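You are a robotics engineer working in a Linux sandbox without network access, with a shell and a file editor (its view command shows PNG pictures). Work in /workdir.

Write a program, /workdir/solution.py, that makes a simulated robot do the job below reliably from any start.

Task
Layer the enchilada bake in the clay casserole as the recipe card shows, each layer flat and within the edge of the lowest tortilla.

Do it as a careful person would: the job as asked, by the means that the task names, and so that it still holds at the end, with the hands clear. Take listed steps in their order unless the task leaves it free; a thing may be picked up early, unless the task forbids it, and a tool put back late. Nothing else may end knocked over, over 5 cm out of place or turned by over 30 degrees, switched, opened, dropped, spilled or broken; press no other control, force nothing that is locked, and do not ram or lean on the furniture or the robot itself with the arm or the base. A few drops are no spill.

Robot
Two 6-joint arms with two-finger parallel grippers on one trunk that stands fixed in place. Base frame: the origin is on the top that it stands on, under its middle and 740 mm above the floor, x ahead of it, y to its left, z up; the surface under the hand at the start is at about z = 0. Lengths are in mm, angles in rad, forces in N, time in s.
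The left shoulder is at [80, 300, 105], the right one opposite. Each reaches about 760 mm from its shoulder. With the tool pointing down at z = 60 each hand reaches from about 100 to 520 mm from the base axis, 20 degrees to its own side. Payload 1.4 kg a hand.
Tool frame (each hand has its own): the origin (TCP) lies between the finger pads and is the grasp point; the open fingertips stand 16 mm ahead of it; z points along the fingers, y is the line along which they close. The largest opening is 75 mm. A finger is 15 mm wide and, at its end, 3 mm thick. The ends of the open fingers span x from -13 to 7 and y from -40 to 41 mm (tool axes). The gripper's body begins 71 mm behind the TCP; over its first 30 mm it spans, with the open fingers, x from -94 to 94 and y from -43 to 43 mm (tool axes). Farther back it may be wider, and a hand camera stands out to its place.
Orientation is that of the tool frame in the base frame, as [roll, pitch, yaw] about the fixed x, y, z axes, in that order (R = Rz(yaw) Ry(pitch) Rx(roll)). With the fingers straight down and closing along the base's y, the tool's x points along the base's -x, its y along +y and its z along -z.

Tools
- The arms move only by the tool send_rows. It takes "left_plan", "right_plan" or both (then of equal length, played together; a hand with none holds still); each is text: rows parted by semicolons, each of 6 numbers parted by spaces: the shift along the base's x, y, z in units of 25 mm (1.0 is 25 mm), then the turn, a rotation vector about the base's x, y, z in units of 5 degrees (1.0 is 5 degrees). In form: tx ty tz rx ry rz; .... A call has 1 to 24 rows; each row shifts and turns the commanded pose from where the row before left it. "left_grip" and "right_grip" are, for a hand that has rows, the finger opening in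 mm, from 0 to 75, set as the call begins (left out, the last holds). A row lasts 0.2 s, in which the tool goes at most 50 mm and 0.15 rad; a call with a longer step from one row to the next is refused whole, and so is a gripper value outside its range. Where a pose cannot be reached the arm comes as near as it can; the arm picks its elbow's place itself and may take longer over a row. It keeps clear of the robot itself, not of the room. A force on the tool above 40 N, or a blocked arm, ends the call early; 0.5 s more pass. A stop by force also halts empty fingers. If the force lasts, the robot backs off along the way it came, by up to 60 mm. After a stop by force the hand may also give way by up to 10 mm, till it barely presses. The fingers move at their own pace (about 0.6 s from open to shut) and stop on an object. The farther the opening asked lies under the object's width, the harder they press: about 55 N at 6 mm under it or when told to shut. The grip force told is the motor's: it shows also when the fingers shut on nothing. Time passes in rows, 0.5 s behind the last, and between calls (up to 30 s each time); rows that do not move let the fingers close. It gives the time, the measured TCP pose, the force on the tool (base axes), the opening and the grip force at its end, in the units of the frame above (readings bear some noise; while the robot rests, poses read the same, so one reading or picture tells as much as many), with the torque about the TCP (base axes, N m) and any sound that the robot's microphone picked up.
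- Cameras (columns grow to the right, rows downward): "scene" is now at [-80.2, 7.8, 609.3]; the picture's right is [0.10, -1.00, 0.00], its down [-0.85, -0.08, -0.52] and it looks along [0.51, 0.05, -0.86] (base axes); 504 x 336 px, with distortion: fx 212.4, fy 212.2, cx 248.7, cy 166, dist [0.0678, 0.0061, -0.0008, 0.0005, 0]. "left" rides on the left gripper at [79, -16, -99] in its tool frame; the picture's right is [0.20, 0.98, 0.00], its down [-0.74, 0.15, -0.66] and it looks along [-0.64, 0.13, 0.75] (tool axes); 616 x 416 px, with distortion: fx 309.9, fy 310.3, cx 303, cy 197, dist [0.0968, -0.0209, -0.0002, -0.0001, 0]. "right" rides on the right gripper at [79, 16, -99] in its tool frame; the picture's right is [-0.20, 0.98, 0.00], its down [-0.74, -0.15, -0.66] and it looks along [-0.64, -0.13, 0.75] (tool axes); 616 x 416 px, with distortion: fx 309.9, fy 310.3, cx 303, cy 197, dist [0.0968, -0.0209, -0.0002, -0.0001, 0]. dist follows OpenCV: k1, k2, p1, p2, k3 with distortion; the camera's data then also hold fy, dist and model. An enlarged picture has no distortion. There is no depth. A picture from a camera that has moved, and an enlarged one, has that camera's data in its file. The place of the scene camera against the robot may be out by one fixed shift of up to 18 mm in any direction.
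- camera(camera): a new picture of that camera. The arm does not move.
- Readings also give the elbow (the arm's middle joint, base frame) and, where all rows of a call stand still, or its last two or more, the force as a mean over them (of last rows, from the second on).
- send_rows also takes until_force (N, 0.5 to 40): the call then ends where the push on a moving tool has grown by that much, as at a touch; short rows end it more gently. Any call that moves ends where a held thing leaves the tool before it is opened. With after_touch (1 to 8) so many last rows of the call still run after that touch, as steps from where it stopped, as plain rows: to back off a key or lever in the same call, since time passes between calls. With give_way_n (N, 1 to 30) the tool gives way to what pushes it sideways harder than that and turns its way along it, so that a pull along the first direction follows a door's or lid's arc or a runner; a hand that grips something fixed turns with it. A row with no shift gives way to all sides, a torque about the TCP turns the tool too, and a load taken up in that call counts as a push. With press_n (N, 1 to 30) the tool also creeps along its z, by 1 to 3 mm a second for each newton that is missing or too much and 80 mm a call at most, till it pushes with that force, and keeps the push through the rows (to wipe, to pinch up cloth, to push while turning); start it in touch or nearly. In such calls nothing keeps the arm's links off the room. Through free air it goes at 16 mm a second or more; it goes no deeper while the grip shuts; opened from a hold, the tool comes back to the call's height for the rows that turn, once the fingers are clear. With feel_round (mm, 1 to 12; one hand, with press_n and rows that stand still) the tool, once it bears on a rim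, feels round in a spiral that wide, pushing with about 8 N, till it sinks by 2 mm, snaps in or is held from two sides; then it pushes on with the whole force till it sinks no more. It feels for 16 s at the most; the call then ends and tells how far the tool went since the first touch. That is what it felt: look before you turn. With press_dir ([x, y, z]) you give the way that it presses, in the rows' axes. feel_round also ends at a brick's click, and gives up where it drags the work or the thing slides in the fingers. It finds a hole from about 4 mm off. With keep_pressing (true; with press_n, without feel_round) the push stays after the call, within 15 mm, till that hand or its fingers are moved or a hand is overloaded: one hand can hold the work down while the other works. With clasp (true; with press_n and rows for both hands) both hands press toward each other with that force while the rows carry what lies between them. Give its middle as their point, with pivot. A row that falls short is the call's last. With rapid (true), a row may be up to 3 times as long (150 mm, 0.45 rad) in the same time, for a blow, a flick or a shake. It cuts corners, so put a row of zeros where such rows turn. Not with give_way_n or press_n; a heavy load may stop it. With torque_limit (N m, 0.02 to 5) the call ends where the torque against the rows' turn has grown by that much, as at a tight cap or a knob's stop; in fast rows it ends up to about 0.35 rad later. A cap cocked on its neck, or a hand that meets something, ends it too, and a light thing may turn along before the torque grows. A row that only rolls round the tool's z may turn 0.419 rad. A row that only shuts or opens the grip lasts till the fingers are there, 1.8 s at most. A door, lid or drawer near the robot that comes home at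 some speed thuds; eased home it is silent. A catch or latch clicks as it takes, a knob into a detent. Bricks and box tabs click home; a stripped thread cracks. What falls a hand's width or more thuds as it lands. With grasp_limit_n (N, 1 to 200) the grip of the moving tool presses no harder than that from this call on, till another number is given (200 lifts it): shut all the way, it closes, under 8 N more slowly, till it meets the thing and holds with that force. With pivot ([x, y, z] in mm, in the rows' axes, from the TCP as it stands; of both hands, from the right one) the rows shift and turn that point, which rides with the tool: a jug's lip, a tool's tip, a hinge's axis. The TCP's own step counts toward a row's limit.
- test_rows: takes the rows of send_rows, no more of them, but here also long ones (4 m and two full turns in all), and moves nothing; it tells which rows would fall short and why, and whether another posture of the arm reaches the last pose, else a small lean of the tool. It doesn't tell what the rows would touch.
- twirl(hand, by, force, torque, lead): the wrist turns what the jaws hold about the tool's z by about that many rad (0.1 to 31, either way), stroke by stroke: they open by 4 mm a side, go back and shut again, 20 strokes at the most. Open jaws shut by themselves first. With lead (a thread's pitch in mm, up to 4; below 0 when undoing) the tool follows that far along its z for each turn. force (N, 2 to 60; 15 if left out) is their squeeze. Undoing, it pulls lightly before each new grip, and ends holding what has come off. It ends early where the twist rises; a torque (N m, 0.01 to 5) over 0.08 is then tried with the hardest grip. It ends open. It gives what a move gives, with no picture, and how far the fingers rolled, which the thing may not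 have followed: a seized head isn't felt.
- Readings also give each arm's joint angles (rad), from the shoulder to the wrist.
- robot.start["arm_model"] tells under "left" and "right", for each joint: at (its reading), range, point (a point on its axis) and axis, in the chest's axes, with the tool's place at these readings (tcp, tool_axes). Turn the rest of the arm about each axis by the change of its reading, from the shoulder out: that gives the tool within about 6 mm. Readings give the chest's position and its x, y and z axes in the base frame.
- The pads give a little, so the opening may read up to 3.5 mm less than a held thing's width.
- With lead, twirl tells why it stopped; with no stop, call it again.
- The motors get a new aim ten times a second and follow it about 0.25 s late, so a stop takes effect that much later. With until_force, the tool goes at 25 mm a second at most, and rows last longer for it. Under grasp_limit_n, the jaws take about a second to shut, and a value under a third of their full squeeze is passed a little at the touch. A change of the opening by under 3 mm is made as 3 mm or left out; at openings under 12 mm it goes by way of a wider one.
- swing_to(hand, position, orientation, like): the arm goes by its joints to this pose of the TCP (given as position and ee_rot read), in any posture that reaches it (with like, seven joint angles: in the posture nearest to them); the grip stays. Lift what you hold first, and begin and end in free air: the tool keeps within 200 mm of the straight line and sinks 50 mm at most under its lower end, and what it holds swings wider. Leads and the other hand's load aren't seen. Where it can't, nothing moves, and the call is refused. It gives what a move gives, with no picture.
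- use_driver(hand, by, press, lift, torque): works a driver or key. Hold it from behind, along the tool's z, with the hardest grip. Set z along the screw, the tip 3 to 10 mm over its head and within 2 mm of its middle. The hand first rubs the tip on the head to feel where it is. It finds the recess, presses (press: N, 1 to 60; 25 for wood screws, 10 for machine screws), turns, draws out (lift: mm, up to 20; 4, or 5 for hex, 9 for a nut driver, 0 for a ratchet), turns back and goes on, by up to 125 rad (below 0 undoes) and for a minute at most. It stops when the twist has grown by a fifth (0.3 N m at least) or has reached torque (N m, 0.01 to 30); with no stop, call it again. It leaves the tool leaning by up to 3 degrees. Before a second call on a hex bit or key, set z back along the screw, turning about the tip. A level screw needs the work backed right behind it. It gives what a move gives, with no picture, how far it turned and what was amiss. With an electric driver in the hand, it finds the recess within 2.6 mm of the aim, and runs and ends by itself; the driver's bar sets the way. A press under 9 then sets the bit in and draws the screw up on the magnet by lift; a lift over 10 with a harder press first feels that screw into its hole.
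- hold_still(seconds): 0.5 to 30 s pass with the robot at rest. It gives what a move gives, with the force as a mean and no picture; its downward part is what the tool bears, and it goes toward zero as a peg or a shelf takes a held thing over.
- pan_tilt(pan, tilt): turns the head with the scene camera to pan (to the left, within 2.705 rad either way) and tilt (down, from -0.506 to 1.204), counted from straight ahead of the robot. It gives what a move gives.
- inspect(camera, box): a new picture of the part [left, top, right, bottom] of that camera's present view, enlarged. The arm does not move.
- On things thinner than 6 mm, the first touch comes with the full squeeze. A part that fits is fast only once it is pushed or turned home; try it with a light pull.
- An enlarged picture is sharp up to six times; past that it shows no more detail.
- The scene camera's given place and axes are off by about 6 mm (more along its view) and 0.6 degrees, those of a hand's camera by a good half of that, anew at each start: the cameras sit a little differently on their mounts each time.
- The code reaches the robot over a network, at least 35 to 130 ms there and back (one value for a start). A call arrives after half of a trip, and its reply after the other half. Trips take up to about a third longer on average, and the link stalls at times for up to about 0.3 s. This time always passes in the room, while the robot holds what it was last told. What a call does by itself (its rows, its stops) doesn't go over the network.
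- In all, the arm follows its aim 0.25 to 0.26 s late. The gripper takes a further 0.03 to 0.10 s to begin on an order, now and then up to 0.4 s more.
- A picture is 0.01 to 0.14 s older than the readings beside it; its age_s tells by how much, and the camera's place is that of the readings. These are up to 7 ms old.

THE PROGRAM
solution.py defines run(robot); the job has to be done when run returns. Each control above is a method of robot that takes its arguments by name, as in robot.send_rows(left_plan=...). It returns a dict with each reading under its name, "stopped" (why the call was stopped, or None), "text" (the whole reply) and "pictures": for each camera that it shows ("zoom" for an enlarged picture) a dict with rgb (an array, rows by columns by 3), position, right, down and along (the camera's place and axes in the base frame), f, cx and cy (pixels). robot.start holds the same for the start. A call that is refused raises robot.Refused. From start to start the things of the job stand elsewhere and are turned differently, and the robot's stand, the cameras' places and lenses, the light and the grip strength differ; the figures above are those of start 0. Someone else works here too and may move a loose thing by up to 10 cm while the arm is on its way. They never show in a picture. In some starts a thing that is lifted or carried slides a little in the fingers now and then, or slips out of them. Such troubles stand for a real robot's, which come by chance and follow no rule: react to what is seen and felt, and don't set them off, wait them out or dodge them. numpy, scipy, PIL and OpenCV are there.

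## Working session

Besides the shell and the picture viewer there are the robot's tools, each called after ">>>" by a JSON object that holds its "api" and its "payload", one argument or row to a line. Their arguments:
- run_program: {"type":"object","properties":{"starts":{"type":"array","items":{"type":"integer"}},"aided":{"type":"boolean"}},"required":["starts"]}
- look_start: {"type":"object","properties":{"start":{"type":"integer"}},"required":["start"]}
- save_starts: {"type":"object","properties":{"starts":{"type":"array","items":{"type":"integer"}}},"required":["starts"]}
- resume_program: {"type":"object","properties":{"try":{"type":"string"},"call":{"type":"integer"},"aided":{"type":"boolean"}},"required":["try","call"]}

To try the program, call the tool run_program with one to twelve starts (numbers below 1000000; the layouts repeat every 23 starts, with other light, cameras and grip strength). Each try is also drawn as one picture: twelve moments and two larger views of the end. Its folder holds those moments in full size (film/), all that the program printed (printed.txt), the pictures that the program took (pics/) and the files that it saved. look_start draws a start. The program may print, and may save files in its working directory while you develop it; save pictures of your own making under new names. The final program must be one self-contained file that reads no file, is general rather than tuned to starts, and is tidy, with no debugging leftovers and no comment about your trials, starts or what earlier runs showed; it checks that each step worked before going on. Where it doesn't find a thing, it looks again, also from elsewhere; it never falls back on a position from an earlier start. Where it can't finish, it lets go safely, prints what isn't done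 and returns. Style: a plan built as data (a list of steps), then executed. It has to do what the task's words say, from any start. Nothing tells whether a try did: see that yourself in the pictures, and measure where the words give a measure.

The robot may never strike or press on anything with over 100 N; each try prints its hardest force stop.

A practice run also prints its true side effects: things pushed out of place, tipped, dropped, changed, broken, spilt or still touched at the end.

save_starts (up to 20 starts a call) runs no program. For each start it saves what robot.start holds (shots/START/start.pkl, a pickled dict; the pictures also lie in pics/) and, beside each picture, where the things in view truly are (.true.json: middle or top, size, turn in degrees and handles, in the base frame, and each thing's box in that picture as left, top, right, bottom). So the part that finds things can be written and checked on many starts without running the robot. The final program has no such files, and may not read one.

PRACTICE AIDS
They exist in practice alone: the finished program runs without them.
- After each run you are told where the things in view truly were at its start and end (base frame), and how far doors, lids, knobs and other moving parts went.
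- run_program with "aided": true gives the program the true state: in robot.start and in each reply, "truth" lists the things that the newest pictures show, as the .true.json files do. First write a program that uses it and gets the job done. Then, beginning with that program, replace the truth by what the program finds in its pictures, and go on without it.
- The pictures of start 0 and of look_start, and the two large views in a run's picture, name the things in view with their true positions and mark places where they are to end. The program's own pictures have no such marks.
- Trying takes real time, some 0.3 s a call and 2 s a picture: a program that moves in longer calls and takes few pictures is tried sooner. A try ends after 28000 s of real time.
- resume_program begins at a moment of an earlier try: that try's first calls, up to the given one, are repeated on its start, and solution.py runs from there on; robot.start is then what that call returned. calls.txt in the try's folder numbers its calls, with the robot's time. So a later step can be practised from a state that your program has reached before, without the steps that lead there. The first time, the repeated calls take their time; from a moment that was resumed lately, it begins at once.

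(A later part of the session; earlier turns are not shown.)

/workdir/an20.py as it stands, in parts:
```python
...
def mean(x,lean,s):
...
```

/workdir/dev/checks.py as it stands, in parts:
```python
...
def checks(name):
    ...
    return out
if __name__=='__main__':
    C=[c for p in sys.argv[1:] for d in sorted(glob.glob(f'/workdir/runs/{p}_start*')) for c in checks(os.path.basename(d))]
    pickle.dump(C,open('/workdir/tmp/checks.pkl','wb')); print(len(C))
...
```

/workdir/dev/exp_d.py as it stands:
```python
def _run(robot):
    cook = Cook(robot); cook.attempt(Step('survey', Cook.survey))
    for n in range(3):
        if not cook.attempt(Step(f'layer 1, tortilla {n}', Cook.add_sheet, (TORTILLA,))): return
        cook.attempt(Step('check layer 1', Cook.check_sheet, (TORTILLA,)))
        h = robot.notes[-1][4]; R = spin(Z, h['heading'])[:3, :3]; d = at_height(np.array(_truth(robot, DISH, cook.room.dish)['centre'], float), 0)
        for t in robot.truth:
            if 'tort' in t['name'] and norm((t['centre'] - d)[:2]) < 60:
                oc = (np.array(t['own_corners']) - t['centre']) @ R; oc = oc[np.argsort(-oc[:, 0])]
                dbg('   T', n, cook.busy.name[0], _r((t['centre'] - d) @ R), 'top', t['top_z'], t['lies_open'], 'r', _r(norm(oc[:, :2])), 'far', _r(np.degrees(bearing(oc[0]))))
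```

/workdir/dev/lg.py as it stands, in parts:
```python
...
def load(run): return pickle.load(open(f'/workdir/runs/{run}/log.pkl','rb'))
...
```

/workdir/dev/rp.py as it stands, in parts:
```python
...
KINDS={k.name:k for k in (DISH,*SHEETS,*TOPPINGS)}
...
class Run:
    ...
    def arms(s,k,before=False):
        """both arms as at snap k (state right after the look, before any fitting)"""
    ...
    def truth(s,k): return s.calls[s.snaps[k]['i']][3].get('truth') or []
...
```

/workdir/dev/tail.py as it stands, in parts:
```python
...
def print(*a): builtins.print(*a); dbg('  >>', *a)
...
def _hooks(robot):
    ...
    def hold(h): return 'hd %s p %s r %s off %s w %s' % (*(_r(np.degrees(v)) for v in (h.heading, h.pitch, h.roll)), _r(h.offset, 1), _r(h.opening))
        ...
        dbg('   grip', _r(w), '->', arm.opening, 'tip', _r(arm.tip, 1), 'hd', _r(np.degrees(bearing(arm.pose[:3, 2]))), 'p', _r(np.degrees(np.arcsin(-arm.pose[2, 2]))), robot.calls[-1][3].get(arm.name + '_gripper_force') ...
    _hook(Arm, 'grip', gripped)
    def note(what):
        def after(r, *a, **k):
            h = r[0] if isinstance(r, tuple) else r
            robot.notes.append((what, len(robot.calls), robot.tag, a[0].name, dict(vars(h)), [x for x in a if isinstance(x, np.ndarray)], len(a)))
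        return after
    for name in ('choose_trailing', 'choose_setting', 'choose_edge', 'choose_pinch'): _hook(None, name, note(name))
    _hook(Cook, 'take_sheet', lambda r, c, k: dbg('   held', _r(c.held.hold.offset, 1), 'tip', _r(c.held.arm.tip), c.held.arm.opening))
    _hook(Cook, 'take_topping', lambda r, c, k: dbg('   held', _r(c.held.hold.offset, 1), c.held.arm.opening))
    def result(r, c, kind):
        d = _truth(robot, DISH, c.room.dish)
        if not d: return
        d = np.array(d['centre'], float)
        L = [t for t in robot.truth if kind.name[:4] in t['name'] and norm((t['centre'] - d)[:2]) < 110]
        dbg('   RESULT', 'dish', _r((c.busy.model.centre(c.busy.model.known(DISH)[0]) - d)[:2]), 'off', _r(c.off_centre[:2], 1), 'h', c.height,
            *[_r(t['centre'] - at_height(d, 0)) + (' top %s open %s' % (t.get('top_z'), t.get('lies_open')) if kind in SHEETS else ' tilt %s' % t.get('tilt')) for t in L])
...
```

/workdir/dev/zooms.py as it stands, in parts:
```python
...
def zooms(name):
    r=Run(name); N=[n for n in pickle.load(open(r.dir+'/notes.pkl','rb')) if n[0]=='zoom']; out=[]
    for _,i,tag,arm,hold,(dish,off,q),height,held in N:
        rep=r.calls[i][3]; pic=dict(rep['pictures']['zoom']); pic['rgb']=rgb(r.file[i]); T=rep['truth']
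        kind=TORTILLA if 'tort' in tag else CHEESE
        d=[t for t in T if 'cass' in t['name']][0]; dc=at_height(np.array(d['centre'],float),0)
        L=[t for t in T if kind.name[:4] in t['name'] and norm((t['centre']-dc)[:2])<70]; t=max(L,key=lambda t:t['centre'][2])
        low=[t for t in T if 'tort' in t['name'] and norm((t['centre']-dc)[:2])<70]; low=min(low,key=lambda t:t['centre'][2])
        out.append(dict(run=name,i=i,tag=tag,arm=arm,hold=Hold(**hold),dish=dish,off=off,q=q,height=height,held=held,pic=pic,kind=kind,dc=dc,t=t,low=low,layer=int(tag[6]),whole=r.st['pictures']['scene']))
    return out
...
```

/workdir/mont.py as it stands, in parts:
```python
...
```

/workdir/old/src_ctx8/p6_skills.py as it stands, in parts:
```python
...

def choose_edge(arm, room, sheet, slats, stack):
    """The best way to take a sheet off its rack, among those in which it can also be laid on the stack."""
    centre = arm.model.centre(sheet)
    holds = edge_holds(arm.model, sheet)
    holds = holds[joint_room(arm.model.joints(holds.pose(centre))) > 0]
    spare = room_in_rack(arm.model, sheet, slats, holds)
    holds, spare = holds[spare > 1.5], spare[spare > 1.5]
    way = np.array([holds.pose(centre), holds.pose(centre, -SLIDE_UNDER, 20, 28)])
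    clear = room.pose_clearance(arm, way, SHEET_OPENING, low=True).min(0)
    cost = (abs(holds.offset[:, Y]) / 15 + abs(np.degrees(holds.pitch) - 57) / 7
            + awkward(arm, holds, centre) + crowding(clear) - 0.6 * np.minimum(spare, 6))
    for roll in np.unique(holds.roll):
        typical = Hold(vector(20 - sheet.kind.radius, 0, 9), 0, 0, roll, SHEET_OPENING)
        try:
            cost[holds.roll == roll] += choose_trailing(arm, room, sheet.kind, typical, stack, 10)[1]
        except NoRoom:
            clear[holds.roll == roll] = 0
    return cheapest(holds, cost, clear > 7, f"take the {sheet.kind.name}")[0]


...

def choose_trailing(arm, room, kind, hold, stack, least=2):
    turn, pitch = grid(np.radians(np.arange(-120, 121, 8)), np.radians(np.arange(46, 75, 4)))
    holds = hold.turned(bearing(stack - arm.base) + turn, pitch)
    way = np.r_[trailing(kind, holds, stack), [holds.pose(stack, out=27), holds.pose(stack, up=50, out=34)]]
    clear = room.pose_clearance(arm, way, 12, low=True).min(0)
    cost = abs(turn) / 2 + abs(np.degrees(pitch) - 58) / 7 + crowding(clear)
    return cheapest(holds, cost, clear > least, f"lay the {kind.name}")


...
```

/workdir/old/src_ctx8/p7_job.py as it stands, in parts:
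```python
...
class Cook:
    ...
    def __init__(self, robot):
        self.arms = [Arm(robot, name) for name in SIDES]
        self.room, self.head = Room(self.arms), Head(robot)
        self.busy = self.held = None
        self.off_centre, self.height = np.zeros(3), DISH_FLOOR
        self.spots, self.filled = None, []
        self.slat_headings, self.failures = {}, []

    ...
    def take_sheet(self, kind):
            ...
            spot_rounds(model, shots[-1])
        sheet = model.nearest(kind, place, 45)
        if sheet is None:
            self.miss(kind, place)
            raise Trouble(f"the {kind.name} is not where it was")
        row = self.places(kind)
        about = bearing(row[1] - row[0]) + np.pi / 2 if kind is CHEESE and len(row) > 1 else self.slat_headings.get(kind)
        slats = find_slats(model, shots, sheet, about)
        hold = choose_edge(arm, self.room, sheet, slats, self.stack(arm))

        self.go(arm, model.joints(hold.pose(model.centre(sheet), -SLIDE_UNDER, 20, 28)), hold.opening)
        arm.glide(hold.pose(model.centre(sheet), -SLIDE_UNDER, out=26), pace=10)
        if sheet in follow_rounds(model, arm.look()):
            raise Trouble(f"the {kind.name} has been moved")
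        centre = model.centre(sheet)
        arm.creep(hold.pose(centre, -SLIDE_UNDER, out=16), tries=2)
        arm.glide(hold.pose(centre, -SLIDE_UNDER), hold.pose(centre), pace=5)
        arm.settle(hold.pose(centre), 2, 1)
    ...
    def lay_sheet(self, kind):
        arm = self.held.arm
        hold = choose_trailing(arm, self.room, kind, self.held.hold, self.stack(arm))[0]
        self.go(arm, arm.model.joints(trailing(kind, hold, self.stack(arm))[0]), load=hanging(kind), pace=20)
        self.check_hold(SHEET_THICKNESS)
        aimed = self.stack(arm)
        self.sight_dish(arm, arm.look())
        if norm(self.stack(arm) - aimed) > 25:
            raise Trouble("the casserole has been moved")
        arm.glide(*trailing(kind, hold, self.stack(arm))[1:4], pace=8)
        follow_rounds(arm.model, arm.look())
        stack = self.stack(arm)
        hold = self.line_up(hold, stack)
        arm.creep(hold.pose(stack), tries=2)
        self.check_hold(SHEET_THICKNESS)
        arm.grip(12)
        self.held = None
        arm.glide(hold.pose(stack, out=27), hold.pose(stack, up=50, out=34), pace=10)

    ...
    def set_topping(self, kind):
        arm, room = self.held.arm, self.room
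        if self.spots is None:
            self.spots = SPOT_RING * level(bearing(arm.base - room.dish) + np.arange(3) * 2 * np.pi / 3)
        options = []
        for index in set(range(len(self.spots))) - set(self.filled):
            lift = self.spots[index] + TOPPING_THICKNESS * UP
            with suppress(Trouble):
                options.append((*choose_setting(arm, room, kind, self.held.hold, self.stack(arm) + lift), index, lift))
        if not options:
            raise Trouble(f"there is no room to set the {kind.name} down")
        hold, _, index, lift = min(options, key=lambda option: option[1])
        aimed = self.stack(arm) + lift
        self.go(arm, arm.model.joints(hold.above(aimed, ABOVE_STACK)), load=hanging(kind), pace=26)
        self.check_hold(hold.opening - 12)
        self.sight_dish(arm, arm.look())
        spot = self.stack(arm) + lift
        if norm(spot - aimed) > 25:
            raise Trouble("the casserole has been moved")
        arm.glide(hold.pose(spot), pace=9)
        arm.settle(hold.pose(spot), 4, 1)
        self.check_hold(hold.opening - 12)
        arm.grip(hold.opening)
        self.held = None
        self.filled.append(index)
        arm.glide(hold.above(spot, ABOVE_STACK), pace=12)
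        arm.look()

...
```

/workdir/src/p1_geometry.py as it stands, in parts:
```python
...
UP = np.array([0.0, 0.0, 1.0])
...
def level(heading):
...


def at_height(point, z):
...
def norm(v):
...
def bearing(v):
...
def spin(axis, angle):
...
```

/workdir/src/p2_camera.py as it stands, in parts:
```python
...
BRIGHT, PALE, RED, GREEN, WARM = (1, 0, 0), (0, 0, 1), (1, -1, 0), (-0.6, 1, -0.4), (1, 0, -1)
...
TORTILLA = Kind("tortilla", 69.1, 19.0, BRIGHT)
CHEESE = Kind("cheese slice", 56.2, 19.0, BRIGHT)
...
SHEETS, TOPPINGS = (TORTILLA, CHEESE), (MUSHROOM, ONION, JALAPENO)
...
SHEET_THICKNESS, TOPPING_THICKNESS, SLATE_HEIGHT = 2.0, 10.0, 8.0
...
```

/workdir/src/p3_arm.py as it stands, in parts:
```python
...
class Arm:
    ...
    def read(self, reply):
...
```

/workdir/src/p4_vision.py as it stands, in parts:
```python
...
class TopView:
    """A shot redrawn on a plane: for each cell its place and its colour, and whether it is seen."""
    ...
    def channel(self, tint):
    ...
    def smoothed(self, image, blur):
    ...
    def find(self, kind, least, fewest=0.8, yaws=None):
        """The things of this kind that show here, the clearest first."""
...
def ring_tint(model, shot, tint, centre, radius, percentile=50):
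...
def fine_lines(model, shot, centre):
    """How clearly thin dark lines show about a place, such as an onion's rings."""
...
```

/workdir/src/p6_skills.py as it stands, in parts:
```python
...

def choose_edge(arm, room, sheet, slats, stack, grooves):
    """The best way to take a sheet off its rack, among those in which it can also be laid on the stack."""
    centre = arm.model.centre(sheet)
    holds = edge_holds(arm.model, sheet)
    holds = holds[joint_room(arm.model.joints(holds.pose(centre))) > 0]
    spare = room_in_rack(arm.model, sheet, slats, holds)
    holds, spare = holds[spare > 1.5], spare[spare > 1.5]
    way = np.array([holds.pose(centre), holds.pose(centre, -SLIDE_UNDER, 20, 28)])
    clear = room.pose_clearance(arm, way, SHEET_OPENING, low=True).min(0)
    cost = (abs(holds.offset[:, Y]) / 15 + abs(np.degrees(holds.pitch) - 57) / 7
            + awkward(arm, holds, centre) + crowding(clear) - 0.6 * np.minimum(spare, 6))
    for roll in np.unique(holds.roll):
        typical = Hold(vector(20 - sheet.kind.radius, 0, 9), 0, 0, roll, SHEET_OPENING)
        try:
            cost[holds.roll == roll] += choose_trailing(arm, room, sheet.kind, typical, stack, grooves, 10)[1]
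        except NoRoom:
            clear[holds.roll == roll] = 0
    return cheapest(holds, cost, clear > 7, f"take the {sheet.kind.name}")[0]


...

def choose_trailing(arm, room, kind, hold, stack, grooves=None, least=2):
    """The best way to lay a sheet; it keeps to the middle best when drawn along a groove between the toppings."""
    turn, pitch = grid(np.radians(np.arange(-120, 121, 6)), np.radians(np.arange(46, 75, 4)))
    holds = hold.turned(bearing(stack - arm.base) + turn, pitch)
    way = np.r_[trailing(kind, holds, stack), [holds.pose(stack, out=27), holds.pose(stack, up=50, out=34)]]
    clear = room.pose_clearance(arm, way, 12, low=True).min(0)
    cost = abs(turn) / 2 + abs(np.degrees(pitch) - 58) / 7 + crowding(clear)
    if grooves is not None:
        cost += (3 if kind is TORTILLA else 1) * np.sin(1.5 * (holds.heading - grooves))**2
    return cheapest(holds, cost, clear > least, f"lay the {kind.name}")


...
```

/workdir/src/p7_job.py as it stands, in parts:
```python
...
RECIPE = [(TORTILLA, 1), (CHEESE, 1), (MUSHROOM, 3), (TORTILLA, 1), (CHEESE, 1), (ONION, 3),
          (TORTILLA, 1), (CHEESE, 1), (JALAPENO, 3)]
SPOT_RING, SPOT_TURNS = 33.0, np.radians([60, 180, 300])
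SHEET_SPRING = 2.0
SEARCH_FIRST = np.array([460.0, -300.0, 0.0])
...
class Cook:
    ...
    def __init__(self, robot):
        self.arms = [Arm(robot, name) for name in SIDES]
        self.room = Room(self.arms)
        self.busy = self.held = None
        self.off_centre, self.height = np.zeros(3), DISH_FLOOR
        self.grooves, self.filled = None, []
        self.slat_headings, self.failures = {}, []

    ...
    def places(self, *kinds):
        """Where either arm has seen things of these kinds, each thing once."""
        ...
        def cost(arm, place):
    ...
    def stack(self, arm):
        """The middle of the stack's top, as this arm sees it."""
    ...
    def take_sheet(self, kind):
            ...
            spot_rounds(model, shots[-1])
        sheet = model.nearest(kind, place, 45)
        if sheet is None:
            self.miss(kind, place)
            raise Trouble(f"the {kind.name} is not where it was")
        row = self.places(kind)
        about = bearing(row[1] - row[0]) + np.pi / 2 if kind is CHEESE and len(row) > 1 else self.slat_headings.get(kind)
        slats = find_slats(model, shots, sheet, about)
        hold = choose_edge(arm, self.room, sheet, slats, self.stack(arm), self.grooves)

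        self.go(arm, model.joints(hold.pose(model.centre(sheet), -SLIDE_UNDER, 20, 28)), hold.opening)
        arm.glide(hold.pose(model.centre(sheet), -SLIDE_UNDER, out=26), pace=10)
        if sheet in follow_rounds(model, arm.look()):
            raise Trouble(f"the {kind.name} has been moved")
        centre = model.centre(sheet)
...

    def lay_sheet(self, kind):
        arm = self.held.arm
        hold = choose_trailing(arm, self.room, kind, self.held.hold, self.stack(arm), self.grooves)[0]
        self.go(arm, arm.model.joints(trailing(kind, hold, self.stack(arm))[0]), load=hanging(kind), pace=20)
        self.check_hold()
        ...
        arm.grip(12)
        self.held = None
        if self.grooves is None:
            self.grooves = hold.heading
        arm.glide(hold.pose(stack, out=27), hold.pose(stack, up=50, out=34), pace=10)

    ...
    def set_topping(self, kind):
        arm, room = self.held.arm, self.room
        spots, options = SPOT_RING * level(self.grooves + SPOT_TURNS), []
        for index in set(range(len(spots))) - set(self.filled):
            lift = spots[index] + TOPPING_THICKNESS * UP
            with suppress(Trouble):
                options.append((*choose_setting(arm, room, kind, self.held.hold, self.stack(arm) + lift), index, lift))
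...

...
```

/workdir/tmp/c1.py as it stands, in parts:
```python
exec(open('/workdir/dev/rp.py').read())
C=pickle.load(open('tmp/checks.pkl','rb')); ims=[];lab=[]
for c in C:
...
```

```bash
cd /workdir && cat > dev/rot.py <<'EOF'
exec(open('/workdir/dev/rp.py').read())
def rows(name,what='tort'):
    r=Run(name); N=pickle.load(open(r.dir+'/notes.pkl','rb')); out=[]
    E=[n for n in N if n[0]=='choose_edge' and what in n[2]]
    for e in E:
        tr=next((n for n in N if n[0]=='choose_trailing' and n[1]>e[1] and n[2]==e[2] and n[4]['opening']>0 and n[4]['offset'][1]!=0),None)
        if not tr: continue
        ks=[k for k,x in enumerate(r.snaps) if x['i']>=e[1] and x['step']==e[2]]
        kt=[k for k in ks if r.snaps[k]['fn'][0]=='take_sheet']; kl=[k for k in ks if r.snaps[k]['fn'][0]=='lay_sheet']
        if len(kt)!=2 or len(kl)<2: continue
        def sheet(T,p): 
            L=[t for t in T if what in t['name'] and norm((t['centre']-p)[:2])<90]
            return max(L,key=lambda t:t['centre'][2]) if L else None
        def turn(t,hd,hang=False):
            oc=(np.array(t['own_corners'])-t['centre'])@spin(Z,hd)[:3,:3]
            if hang: oc=np.c_[-oc[:,2],oc[:,1]]
            z=oc[:,0]+1j*oc[:,1]; s=np.sign(np.angle(z[1]/z[0]))
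            return np.degrees(np.angle((z*np.exp(-1j*s*np.pi/2*np.arange(4))).sum()))
        h0,h1=e[4]['heading'],tr[4]['heading']; res=[]
        arm=r.arms(kt[0])[e[3]]; p0=arm.tip+50*level(h0)
        t0=sheet(r.truth(kt[0]),p0); t1=sheet(r.truth(kt[1]),p0)
        a0=turn(t0,h0); w=lambda a:(a-a0+180)%360-180
        lift=r.calls[r.snaps[kt[1]]['i']+1][3]; j=r.snaps[kt[1]]['i']+1
        while 'grip' not in ''.join(r.calls[j+1][1]) and j<r.snaps[kt[1]]['i']+1: j+=1
        t2=sheet(r.calls[j][3]['truth'],p0-20*level(h0))
        ah=r.arms(kl[0])[e[3]]; t3=sheet(r.truth(kl[0]),ah.tip); am=r.arms(kl[1])[e[3]]; t4=sheet(r.truth(kl[1]),am.tip+50*level(h1))
        if not(t0 and t1 and t2 and t3 and t4): continue
        out.append(dict(run=name,tag=e[2],arm=e[3],pitch=np.degrees(e[4]['pitch']),roll=int(np.sign(e[4]['roll'])),aside=tr[4]['offset'][1],along=tr[4]['offset'][0],mesh=a0,hd=np.degrees(h0),hd1=np.degrees(h1),p1=np.degrees(tr[4]['pitch']),
            grip=w(turn(t1,h0)),lift=w(turn(t2,h0,True)),hover=w(turn(t3,h1,True)),mid=w(turn(t4,h1)),w=r.snaps[kl[0]]['w'],place=p0,k=(kt,kl)))
    return out
if __name__=='__main__':
    R=[x for p in sys.argv[2:] for d in sorted(glob.glob(f'/workdir/runs/{p}_start*')) for x in rows(os.path.basename(d),sys.argv[1])]
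    pickle.dump(R,open('/workdir/tmp/rot.pkl','wb'))
    for x in sorted(R,key=lambda x:(x['pitch']>60,x['roll'],x['aside'])):
        print('%-11s L%s %s p%.0f r%+d aside %3.0f al %3.0f mesh %4.0f hd %3.0f | grip %3.0f lift %3.0f hover %3.0f mid %3.0f'%(x['run'].replace('_start',':'),x['tag'][6],x['arm'][0],x['pitch'],x['roll'],x['aside'],x['along'],x['mesh'],x['hd'],x['grip'],x['lift'],x['hover'],x['mid']))
EOF
python3 dev/rot.py tort 020 021 | sed 's/  */ /g'
```

```text
020:21 L1 l p57 r-1 aside -11 al -48 mesh 27 hd 345 | grip -0 lift -3 hover -1 mid 2
021:26 L1 r p57 r-1 aside -10 al -54 mesh -39 hd 35 | grip 0 lift -4 hover -3 mid 2
020:26 L7 r p57 r-1 aside -7 al -47 mesh -39 hd 35 | grip 0 lift -1 hover -1 mid -0
021:2 L1 l p57 r-1 aside -6 al -52 mesh 22 hd 355 | grip -0 lift 5 hover 3 mid 3
020:30 L1 l p57 r-1 aside -4 al -47 mesh -6 hd 350 | grip -2 lift -7 hover -3 mid -4
021:14 L1 l p57 r-1 aside -4 al -51 mesh 20 hd 10 | grip 1 lift -2 hover -0 mid 1
021:3 L1 r p57 r-1 aside -4 al -52 mesh -44 hd 40 | grip -1 lift -4 hover -1 mid -1
021:11 L1 l p57 r-1 aside -3 al -50 mesh -6 hd 5 | grip -1 lift -5 hover -3 mid -1
020:11 L1 l p57 r-1 aside -3 al -48 mesh -6 hd 5 | grip -2 lift -7 hover -4 mid -4
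021:11 L1 l p57 r-1 aside -3 al -51 mesh 19 hd 10 | grip 0 lift -1 hover -1 mid 1
020:20 L1 l p57 r-1 aside -2 al -49 mesh -8 hd 350 | grip -1 lift -5 hover -2 mid -3
020:14 L1 l p57 r-1 aside -2 al -49 mesh 20 hd 10 | grip -0 lift 5 hover 2 mid 3
021:8 L1 l p57 r-1 aside -2 al -49 mesh 18 hd 355 | grip 1 lift 3 hover 2 mid 2
021:9 L1 l p57 r-1 aside -2 al -51 mesh -8 hd 355 | grip -3 lift -6 hover -2 mid -5
020:30 L4 l p57 r-1 aside -2 al -47 mesh 19 hd 355 | grip 0 lift 3 hover 2 mid 3
021:3 L1 r p57 r-1 aside -2 al -50 mesh -45 hd 10 | grip -0 lift -4 hover -3 mid -2
020:15 L4 l p57 r-1 aside -1 al -50 mesh 18 hd 5 | grip 1 lift -0 hover 1 mid 1
020:9 L4 l p57 r-1 aside -1 al -48 mesh 18 hd 0 | grip -3 lift -3 hover -0 mid -2
020:16 L4 l p57 r-1 aside -1 al -49 mesh -9 hd 5 | grip -1 lift -5 hover -4 mid -2
020:11 L4 l p57 r-1 aside -1 al -48 mesh 19 hd 10 | grip -1 lift -0 hover 1 mid -1
021:26 L1 r p57 r-1 aside -0 al -51 mesh -45 hd 10 | grip -5 lift -7 hover -2 mid -4
020:20 L4 l p57 r-1 aside -0 al -49 mesh 18 hd 355 | grip 0 lift 5 hover 4 mid 1
020:16 L1 l p57 r-1 aside -0 al -50 mesh 17 hd 10 | grip -1 lift 1 hover 1 mid -0
021:9 L1 l p57 r-1 aside 0 al -50 mesh 17 hd 0 | grip -0 lift 6 hover 6 mid 2
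020:31 L1 l p57 r-1 aside 0 al -50 mesh 18 hd 355 | grip -1 lift 2 hover 1 mid 1
020:22 L1 l p57 r-1 aside 1 al -47 mesh 16 hd 5 | grip -0 lift 4 hover 3 mid 3
020:21 L4 l p57 r-1 aside 2 al -49 mesh -9 hd 350 | grip -2 lift -4 hover -3 mid -3
021:3 L1 r p57 r-1 aside 3 al -52 mesh 17 hd 10 | grip -1 lift -0 hover -1 mid -1
020:26 L1 r p57 r-1 aside 4 al -49 mesh -50 hd 15 | grip 2 lift 4 hover 3 mid 5
020:25 L1 l p57 r-1 aside 4 al -49 mesh 17 hd 0 | grip 0 lift 6 hover 4 mid 0
020:9 L1 l p57 r-1 aside 4 al -47 mesh -13 hd 0 | grip -3 lift -2 hover -0 mid -2
021:8 L1 l p57 r-1 aside 4 al -52 mesh -13 hd 355 | grip -2 lift -1 hover 0 mid -3
020:31 L4 l p57 r-1 aside 5 al -50 mesh -13 hd 355 | grip -3 lift -3 hover -2 mid -4
021:15 L1 l p57 r-1 aside 5 al -51 mesh -13 hd 5 | grip -3 lift -4 hover -1 mid -3
020:15 L1 l p57 r-1 aside 5 al -49 mesh -13 hd 5 | grip -2 lift -3 hover -0 mid -2
021:26 L1 r p57 r-1 aside 6 al -50 mesh 17 hd 10 | grip -0 lift 1 hover -0 mid 0
020:25 L4 l p57 r-1 aside 8 al -51 mesh -14 hd 0 | grip 0 lift 5 hover 7 mid 7
021:2 L1 l p57 r-1 aside 8 al -52 mesh -14 hd 0 | grip -0 lift 6 hover 6 mid 3
020:22 L4 l p57 r-1 aside 9 al -49 mesh -15 hd 5 | grip -2 lift -0 hover 1 mid -0
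020:26 L4 l p57 r+1 aside 6 al -47 mesh 12 hd 15 | grip 1 lift 7 hover 8 mid 4
021:15 L1 l p57 r+1 aside 9 al -49 mesh 8 hd 15 | grip 2 lift 9 hover 7 mid 4
020:16 L7 l p69 r-1 aside -4 al -40 mesh -50 hd 15 | grip -2 lift -6 hover -6 mid -7
020:31 L7 l p69 r-1 aside -4 al -45 mesh -44 hd 355 | grip -4 lift -17 hover -16 mid -17
020:9 L7 l p69 r-1 aside -3 al -49 mesh -44 hd 0 | grip -1 lift -11 hover -11 mid -11
020:30 L7 l p61 r-1 aside 1 al -48 mesh -48 hd 0 | grip -0 lift -5 hover -3 mid -4
021:15 L1 l p69 r-1 aside 2 al -49 mesh -49 hd 10 | grip 0 lift -8 hover -8 mid -7
020:20 L7 l p69 r-1 aside 3 al -49 mesh -49 hd 0 | grip -0 lift -9 hover -7 mid -11
020:15 L7 l p69 r-1 aside 4 al -49 mesh -49 hd 10 | grip -1 lift -7 hover -6 mid -7
021:14 L1 l p65 r-1 aside 4 al -49 mesh 138 hd 190 | grip -2 lift -14 hover -16 mid -19
020:14 L7 l p65 r-1 aside 11 al -48 mesh 133 hd 195 | grip -1 lift 2 hover 3 mid 2
021:14 L1 l p61 r+1 aside -10 al -54 mesh 169 hd 190 | grip 1 lift -2 hover 1 mid 1
021:8 L1 l p69 r+1 aside -7 al -51 mesh 146 hd 165 | grip -1 lift -12 hover -12 mid -11
021:11 L1 l p69 r+1 aside -3 al -51 mesh -48 hd 15 | grip -1 lift -11 hover -10 mid -8
020:14 L4 l p65 r+1 aside -2 al -50 mesh 164 hd 195 | grip 2 lift 1 hover 1 mid 4
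020:11 L7 l p61 r+1 aside -2 al -51 mesh -53 hd 20 | grip 4 lift 1 hover 0 mid -3
021:2 L1 l p69 r+1 aside -0 al -51 mesh 140 hd 175 | grip 3 lift -5 hover -6 mid -7
020:25 L7 l p69 r+1 aside 0 al -51 mesh 140 hd 175 | grip -2 lift -12 hover -13 mid -17
020:21 L7 l p65 r+1 aside 2 al -52 mesh 139 hd 170 | grip -2 lift -7 hover -8 mid -12
021:9 L1 l p69 r+1 aside 5 al -51 mesh 135 hd 180 | grip 3 lift 6 hover 6 mid 5
020:22 L7 l p69 r+1 aside 7 al -49 mesh 134 hd 185 | grip 3 lift 3 hover 6 mid 5
```

```bash
cd /workdir && python3 - <<'EOF'
import sys,re; sys.path.insert(0,'dev'); from sub import sub
sub('p6_skills.py',('''def choose_trailing(arm, room, kind, hold, stack, grooves=None, least=2):
    """The best way to lay a sheet; it keeps to the middle best when drawn along a groove between the toppings."""
''','''def choose_trailing(arm, room, kind, hold, stack, least=2):
    """The best way to lay a sheet on the stack, and its cost."""
'''),
('''    if grooves is not None:
        cost += (3 if kind is TORTILLA else 1) * np.sin(1.5 * (holds.heading - grooves))**2
''',''),
('def choose_edge(arm, room, sheet, slats, stack, grooves):','def choose_edge(arm, room, sheet, slats, stack):'),
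('typical, stack, grooves, 10)[1]','typical, stack, 10)[1]'))
sub('p7_job.py',
('self.grooves, self.filled = None, []','self.spots, self.filled = None, []'),
('slats, self.stack(arm), self.grooves)\n','slats, self.stack(arm))\n'),
('self.held.hold, self.stack(arm), self.grooves)[0]\n','self.held.hold, self.stack(arm))[0]\n'),
('''        if self.grooves is None:
            self.grooves = hold.heading
''',''),
('''        spots, options = SPOT_RING * level(self.grooves + SPOT_TURNS), []
        for index in set(range(len(spots))) - set(self.filled):
            lift = spots[index] + TOPPING_THICKNESS * UP
''','''        if self.spots is None:
            self.spots = SPOT_RING * level(bearing(arm.base - room.dish) + np.arange(3) * 2 * np.pi / 3)
        options = []
        for index in set(range(len(self.spots))) - set(self.filled):
            lift = self.spots[index] + TOPPING_THICKNESS * UP
'''),
('SPOT_RING, SPOT_TURNS = 33.0, np.radians([60, 180, 300])\nSHEET_SPRING = 2.0','SPOT_RING, SHEET_SPRING = 33.0, 2.0'))
EOF
cat > tmp/c3.py <<'EOF'
exec(open('/workdir/dev/rp.py').read())
C=pickle.load(open('tmp/checks.pkl','rb'))
np.set_printoptions(precision=2)
res={}
for c in C:
    K=RECIPE[c['layer']-1][0]; m,shot=c['model'],c['shot']
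    for l in m.landmarks: l.kind=KINDS[l.kind.name]
    if K in SHEETS:
        v=TopView(m,shot,c['stack']+2*UP,90,2.0); r=norm(v.places-v.places[45,45]); red=v.smoothed(v.channel(RED),2); mid=v.seen&(r<32)
        wall=ring_tint(m,shot,RED,at_height(c['stack']-c['off'],25),90)
        inner=v.seen&(r<K.radius-20)
        res.setdefault(K.name,[]).append((red[mid].std(),np.median(red[mid]),wall,(red[inner]>0.5*(wall+np.median(red[mid]))).mean(),np.percentile(red[inner],97)))
    for k in TOPPINGS:
        if K is k or (K is CHEESE and RECIPE[c['layer']][0] is k):
            top=c['stack']+(10 if K is k else 12)*UP
            v=TopView(m,shot,top,100,1.5); kk=k if k.face else replace(k,tint=(-1,0,0))
            S=[s for s in v.find(kk,0.15) if norm(s.centre-top)<72]
            T=[np.array(t['centre'])-c['dc']-c['off'] for t in c['T'] if k.name[:4] in t['name'] and norm((t['centre']-c['dc'])[:2])<80]
            for s in S:
                ok=any(norm((s.centre-top-t)[:2])<12 for t in T); near=any(norm(o.centre-s.centre)<22 and o.score>s.score for o in S)
                if ok or not near: res.setdefault((k.name,ok),[]).append((s.score,fine_lines(m,shot,s.centre),ring_tint(m,shot,GREEN,s.centre,10)-ring_tint(m,shot,GREEN,top,5),ring_tint(m,shot,(0,-1,1),s.centre,7)-ring_tint(m,shot,(0,-1,1),top,5),norm(s.centre-top)))
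for k,v in res.items(): print(k,len(v),*np.percentile(v,[0,10,50,90,100],axis=0).T)
EOF
python3 tmp/c3.py
```

```text
tortilla 36 [0.07 0.08 0.1  0.12 0.13] [0.24 0.26 0.31 0.36 0.38] [0.63 0.66 0.73 0.81 0.87] [0.02 0.03 0.05 0.08 0.1 ] [0.46 0.47 0.55 0.64 0.7 ]
cheese slice 35 [0.   0.01 0.01 0.02 0.04] [0.02 0.06 0.11 0.17 0.18] [0.52 0.59 0.67 0.79 0.85] [0. 0. 0. 0. 0.] [0.07 0.09 0.12 0.2  0.26]
('mushroom slice', False) 77 [0.17 0.19 0.23 0.27 0.29] [0.   0.01 0.04 0.07 0.2 ] [-0.53 -0.44 -0.16 -0.02  0.01] [-0.11 -0.06  0.02  0.23  0.39] [37.48 46.2  63.32 69.9  71.86]
('mushroom slice', True) 36 [0.33 0.45 0.49 0.53 0.55] [0.   0.01 0.01 0.01 0.01] [-0.12 -0.11 -0.11 -0.1  -0.09] [0.17 0.19 0.25 0.27 0.28] [28.85 29.72 33.03 35.95 40.49]
('onion slice', False) 61 [0.26 0.29 0.34 0.39 0.43] [0.   0.   0.04 0.11 0.27] [-0.58 -0.48 -0.13 -0.    0.01] [-0.09 -0.06  0.05  0.28  0.35] [ 7.01 40.08 61.31 69.92 71.89]
('onion slice', True) 36 [0.38 0.41 0.47 0.52 0.53] [0.04 0.07 0.12 0.16 0.2 ] [-0.05 -0.05 -0.04 -0.04 -0.03] [0.1  0.14 0.19 0.22 0.23] [27.48 29.97 34.34 37.6  38.63]
('jalapeno ring', False) 125 [0.15 0.16 0.19 0.23 0.32] [0.   0.   0.01 0.12 0.32] [-0.49 -0.35 -0.02  0.    0.02] [nan nan nan nan nan] [ 0.07 34.16 48.64 68.28 71.96]
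('jalapeno ring', True) 33 [0.56 0.57 0.59 0.61 0.63] [0.2  0.21 0.34 0.48 0.6 ] [0.15 0.19 0.28 0.34 0.36] [-0.32 -0.18 -0.09  0.03  0.08] [27.42 28.15 33.09 35.   37.56]
```

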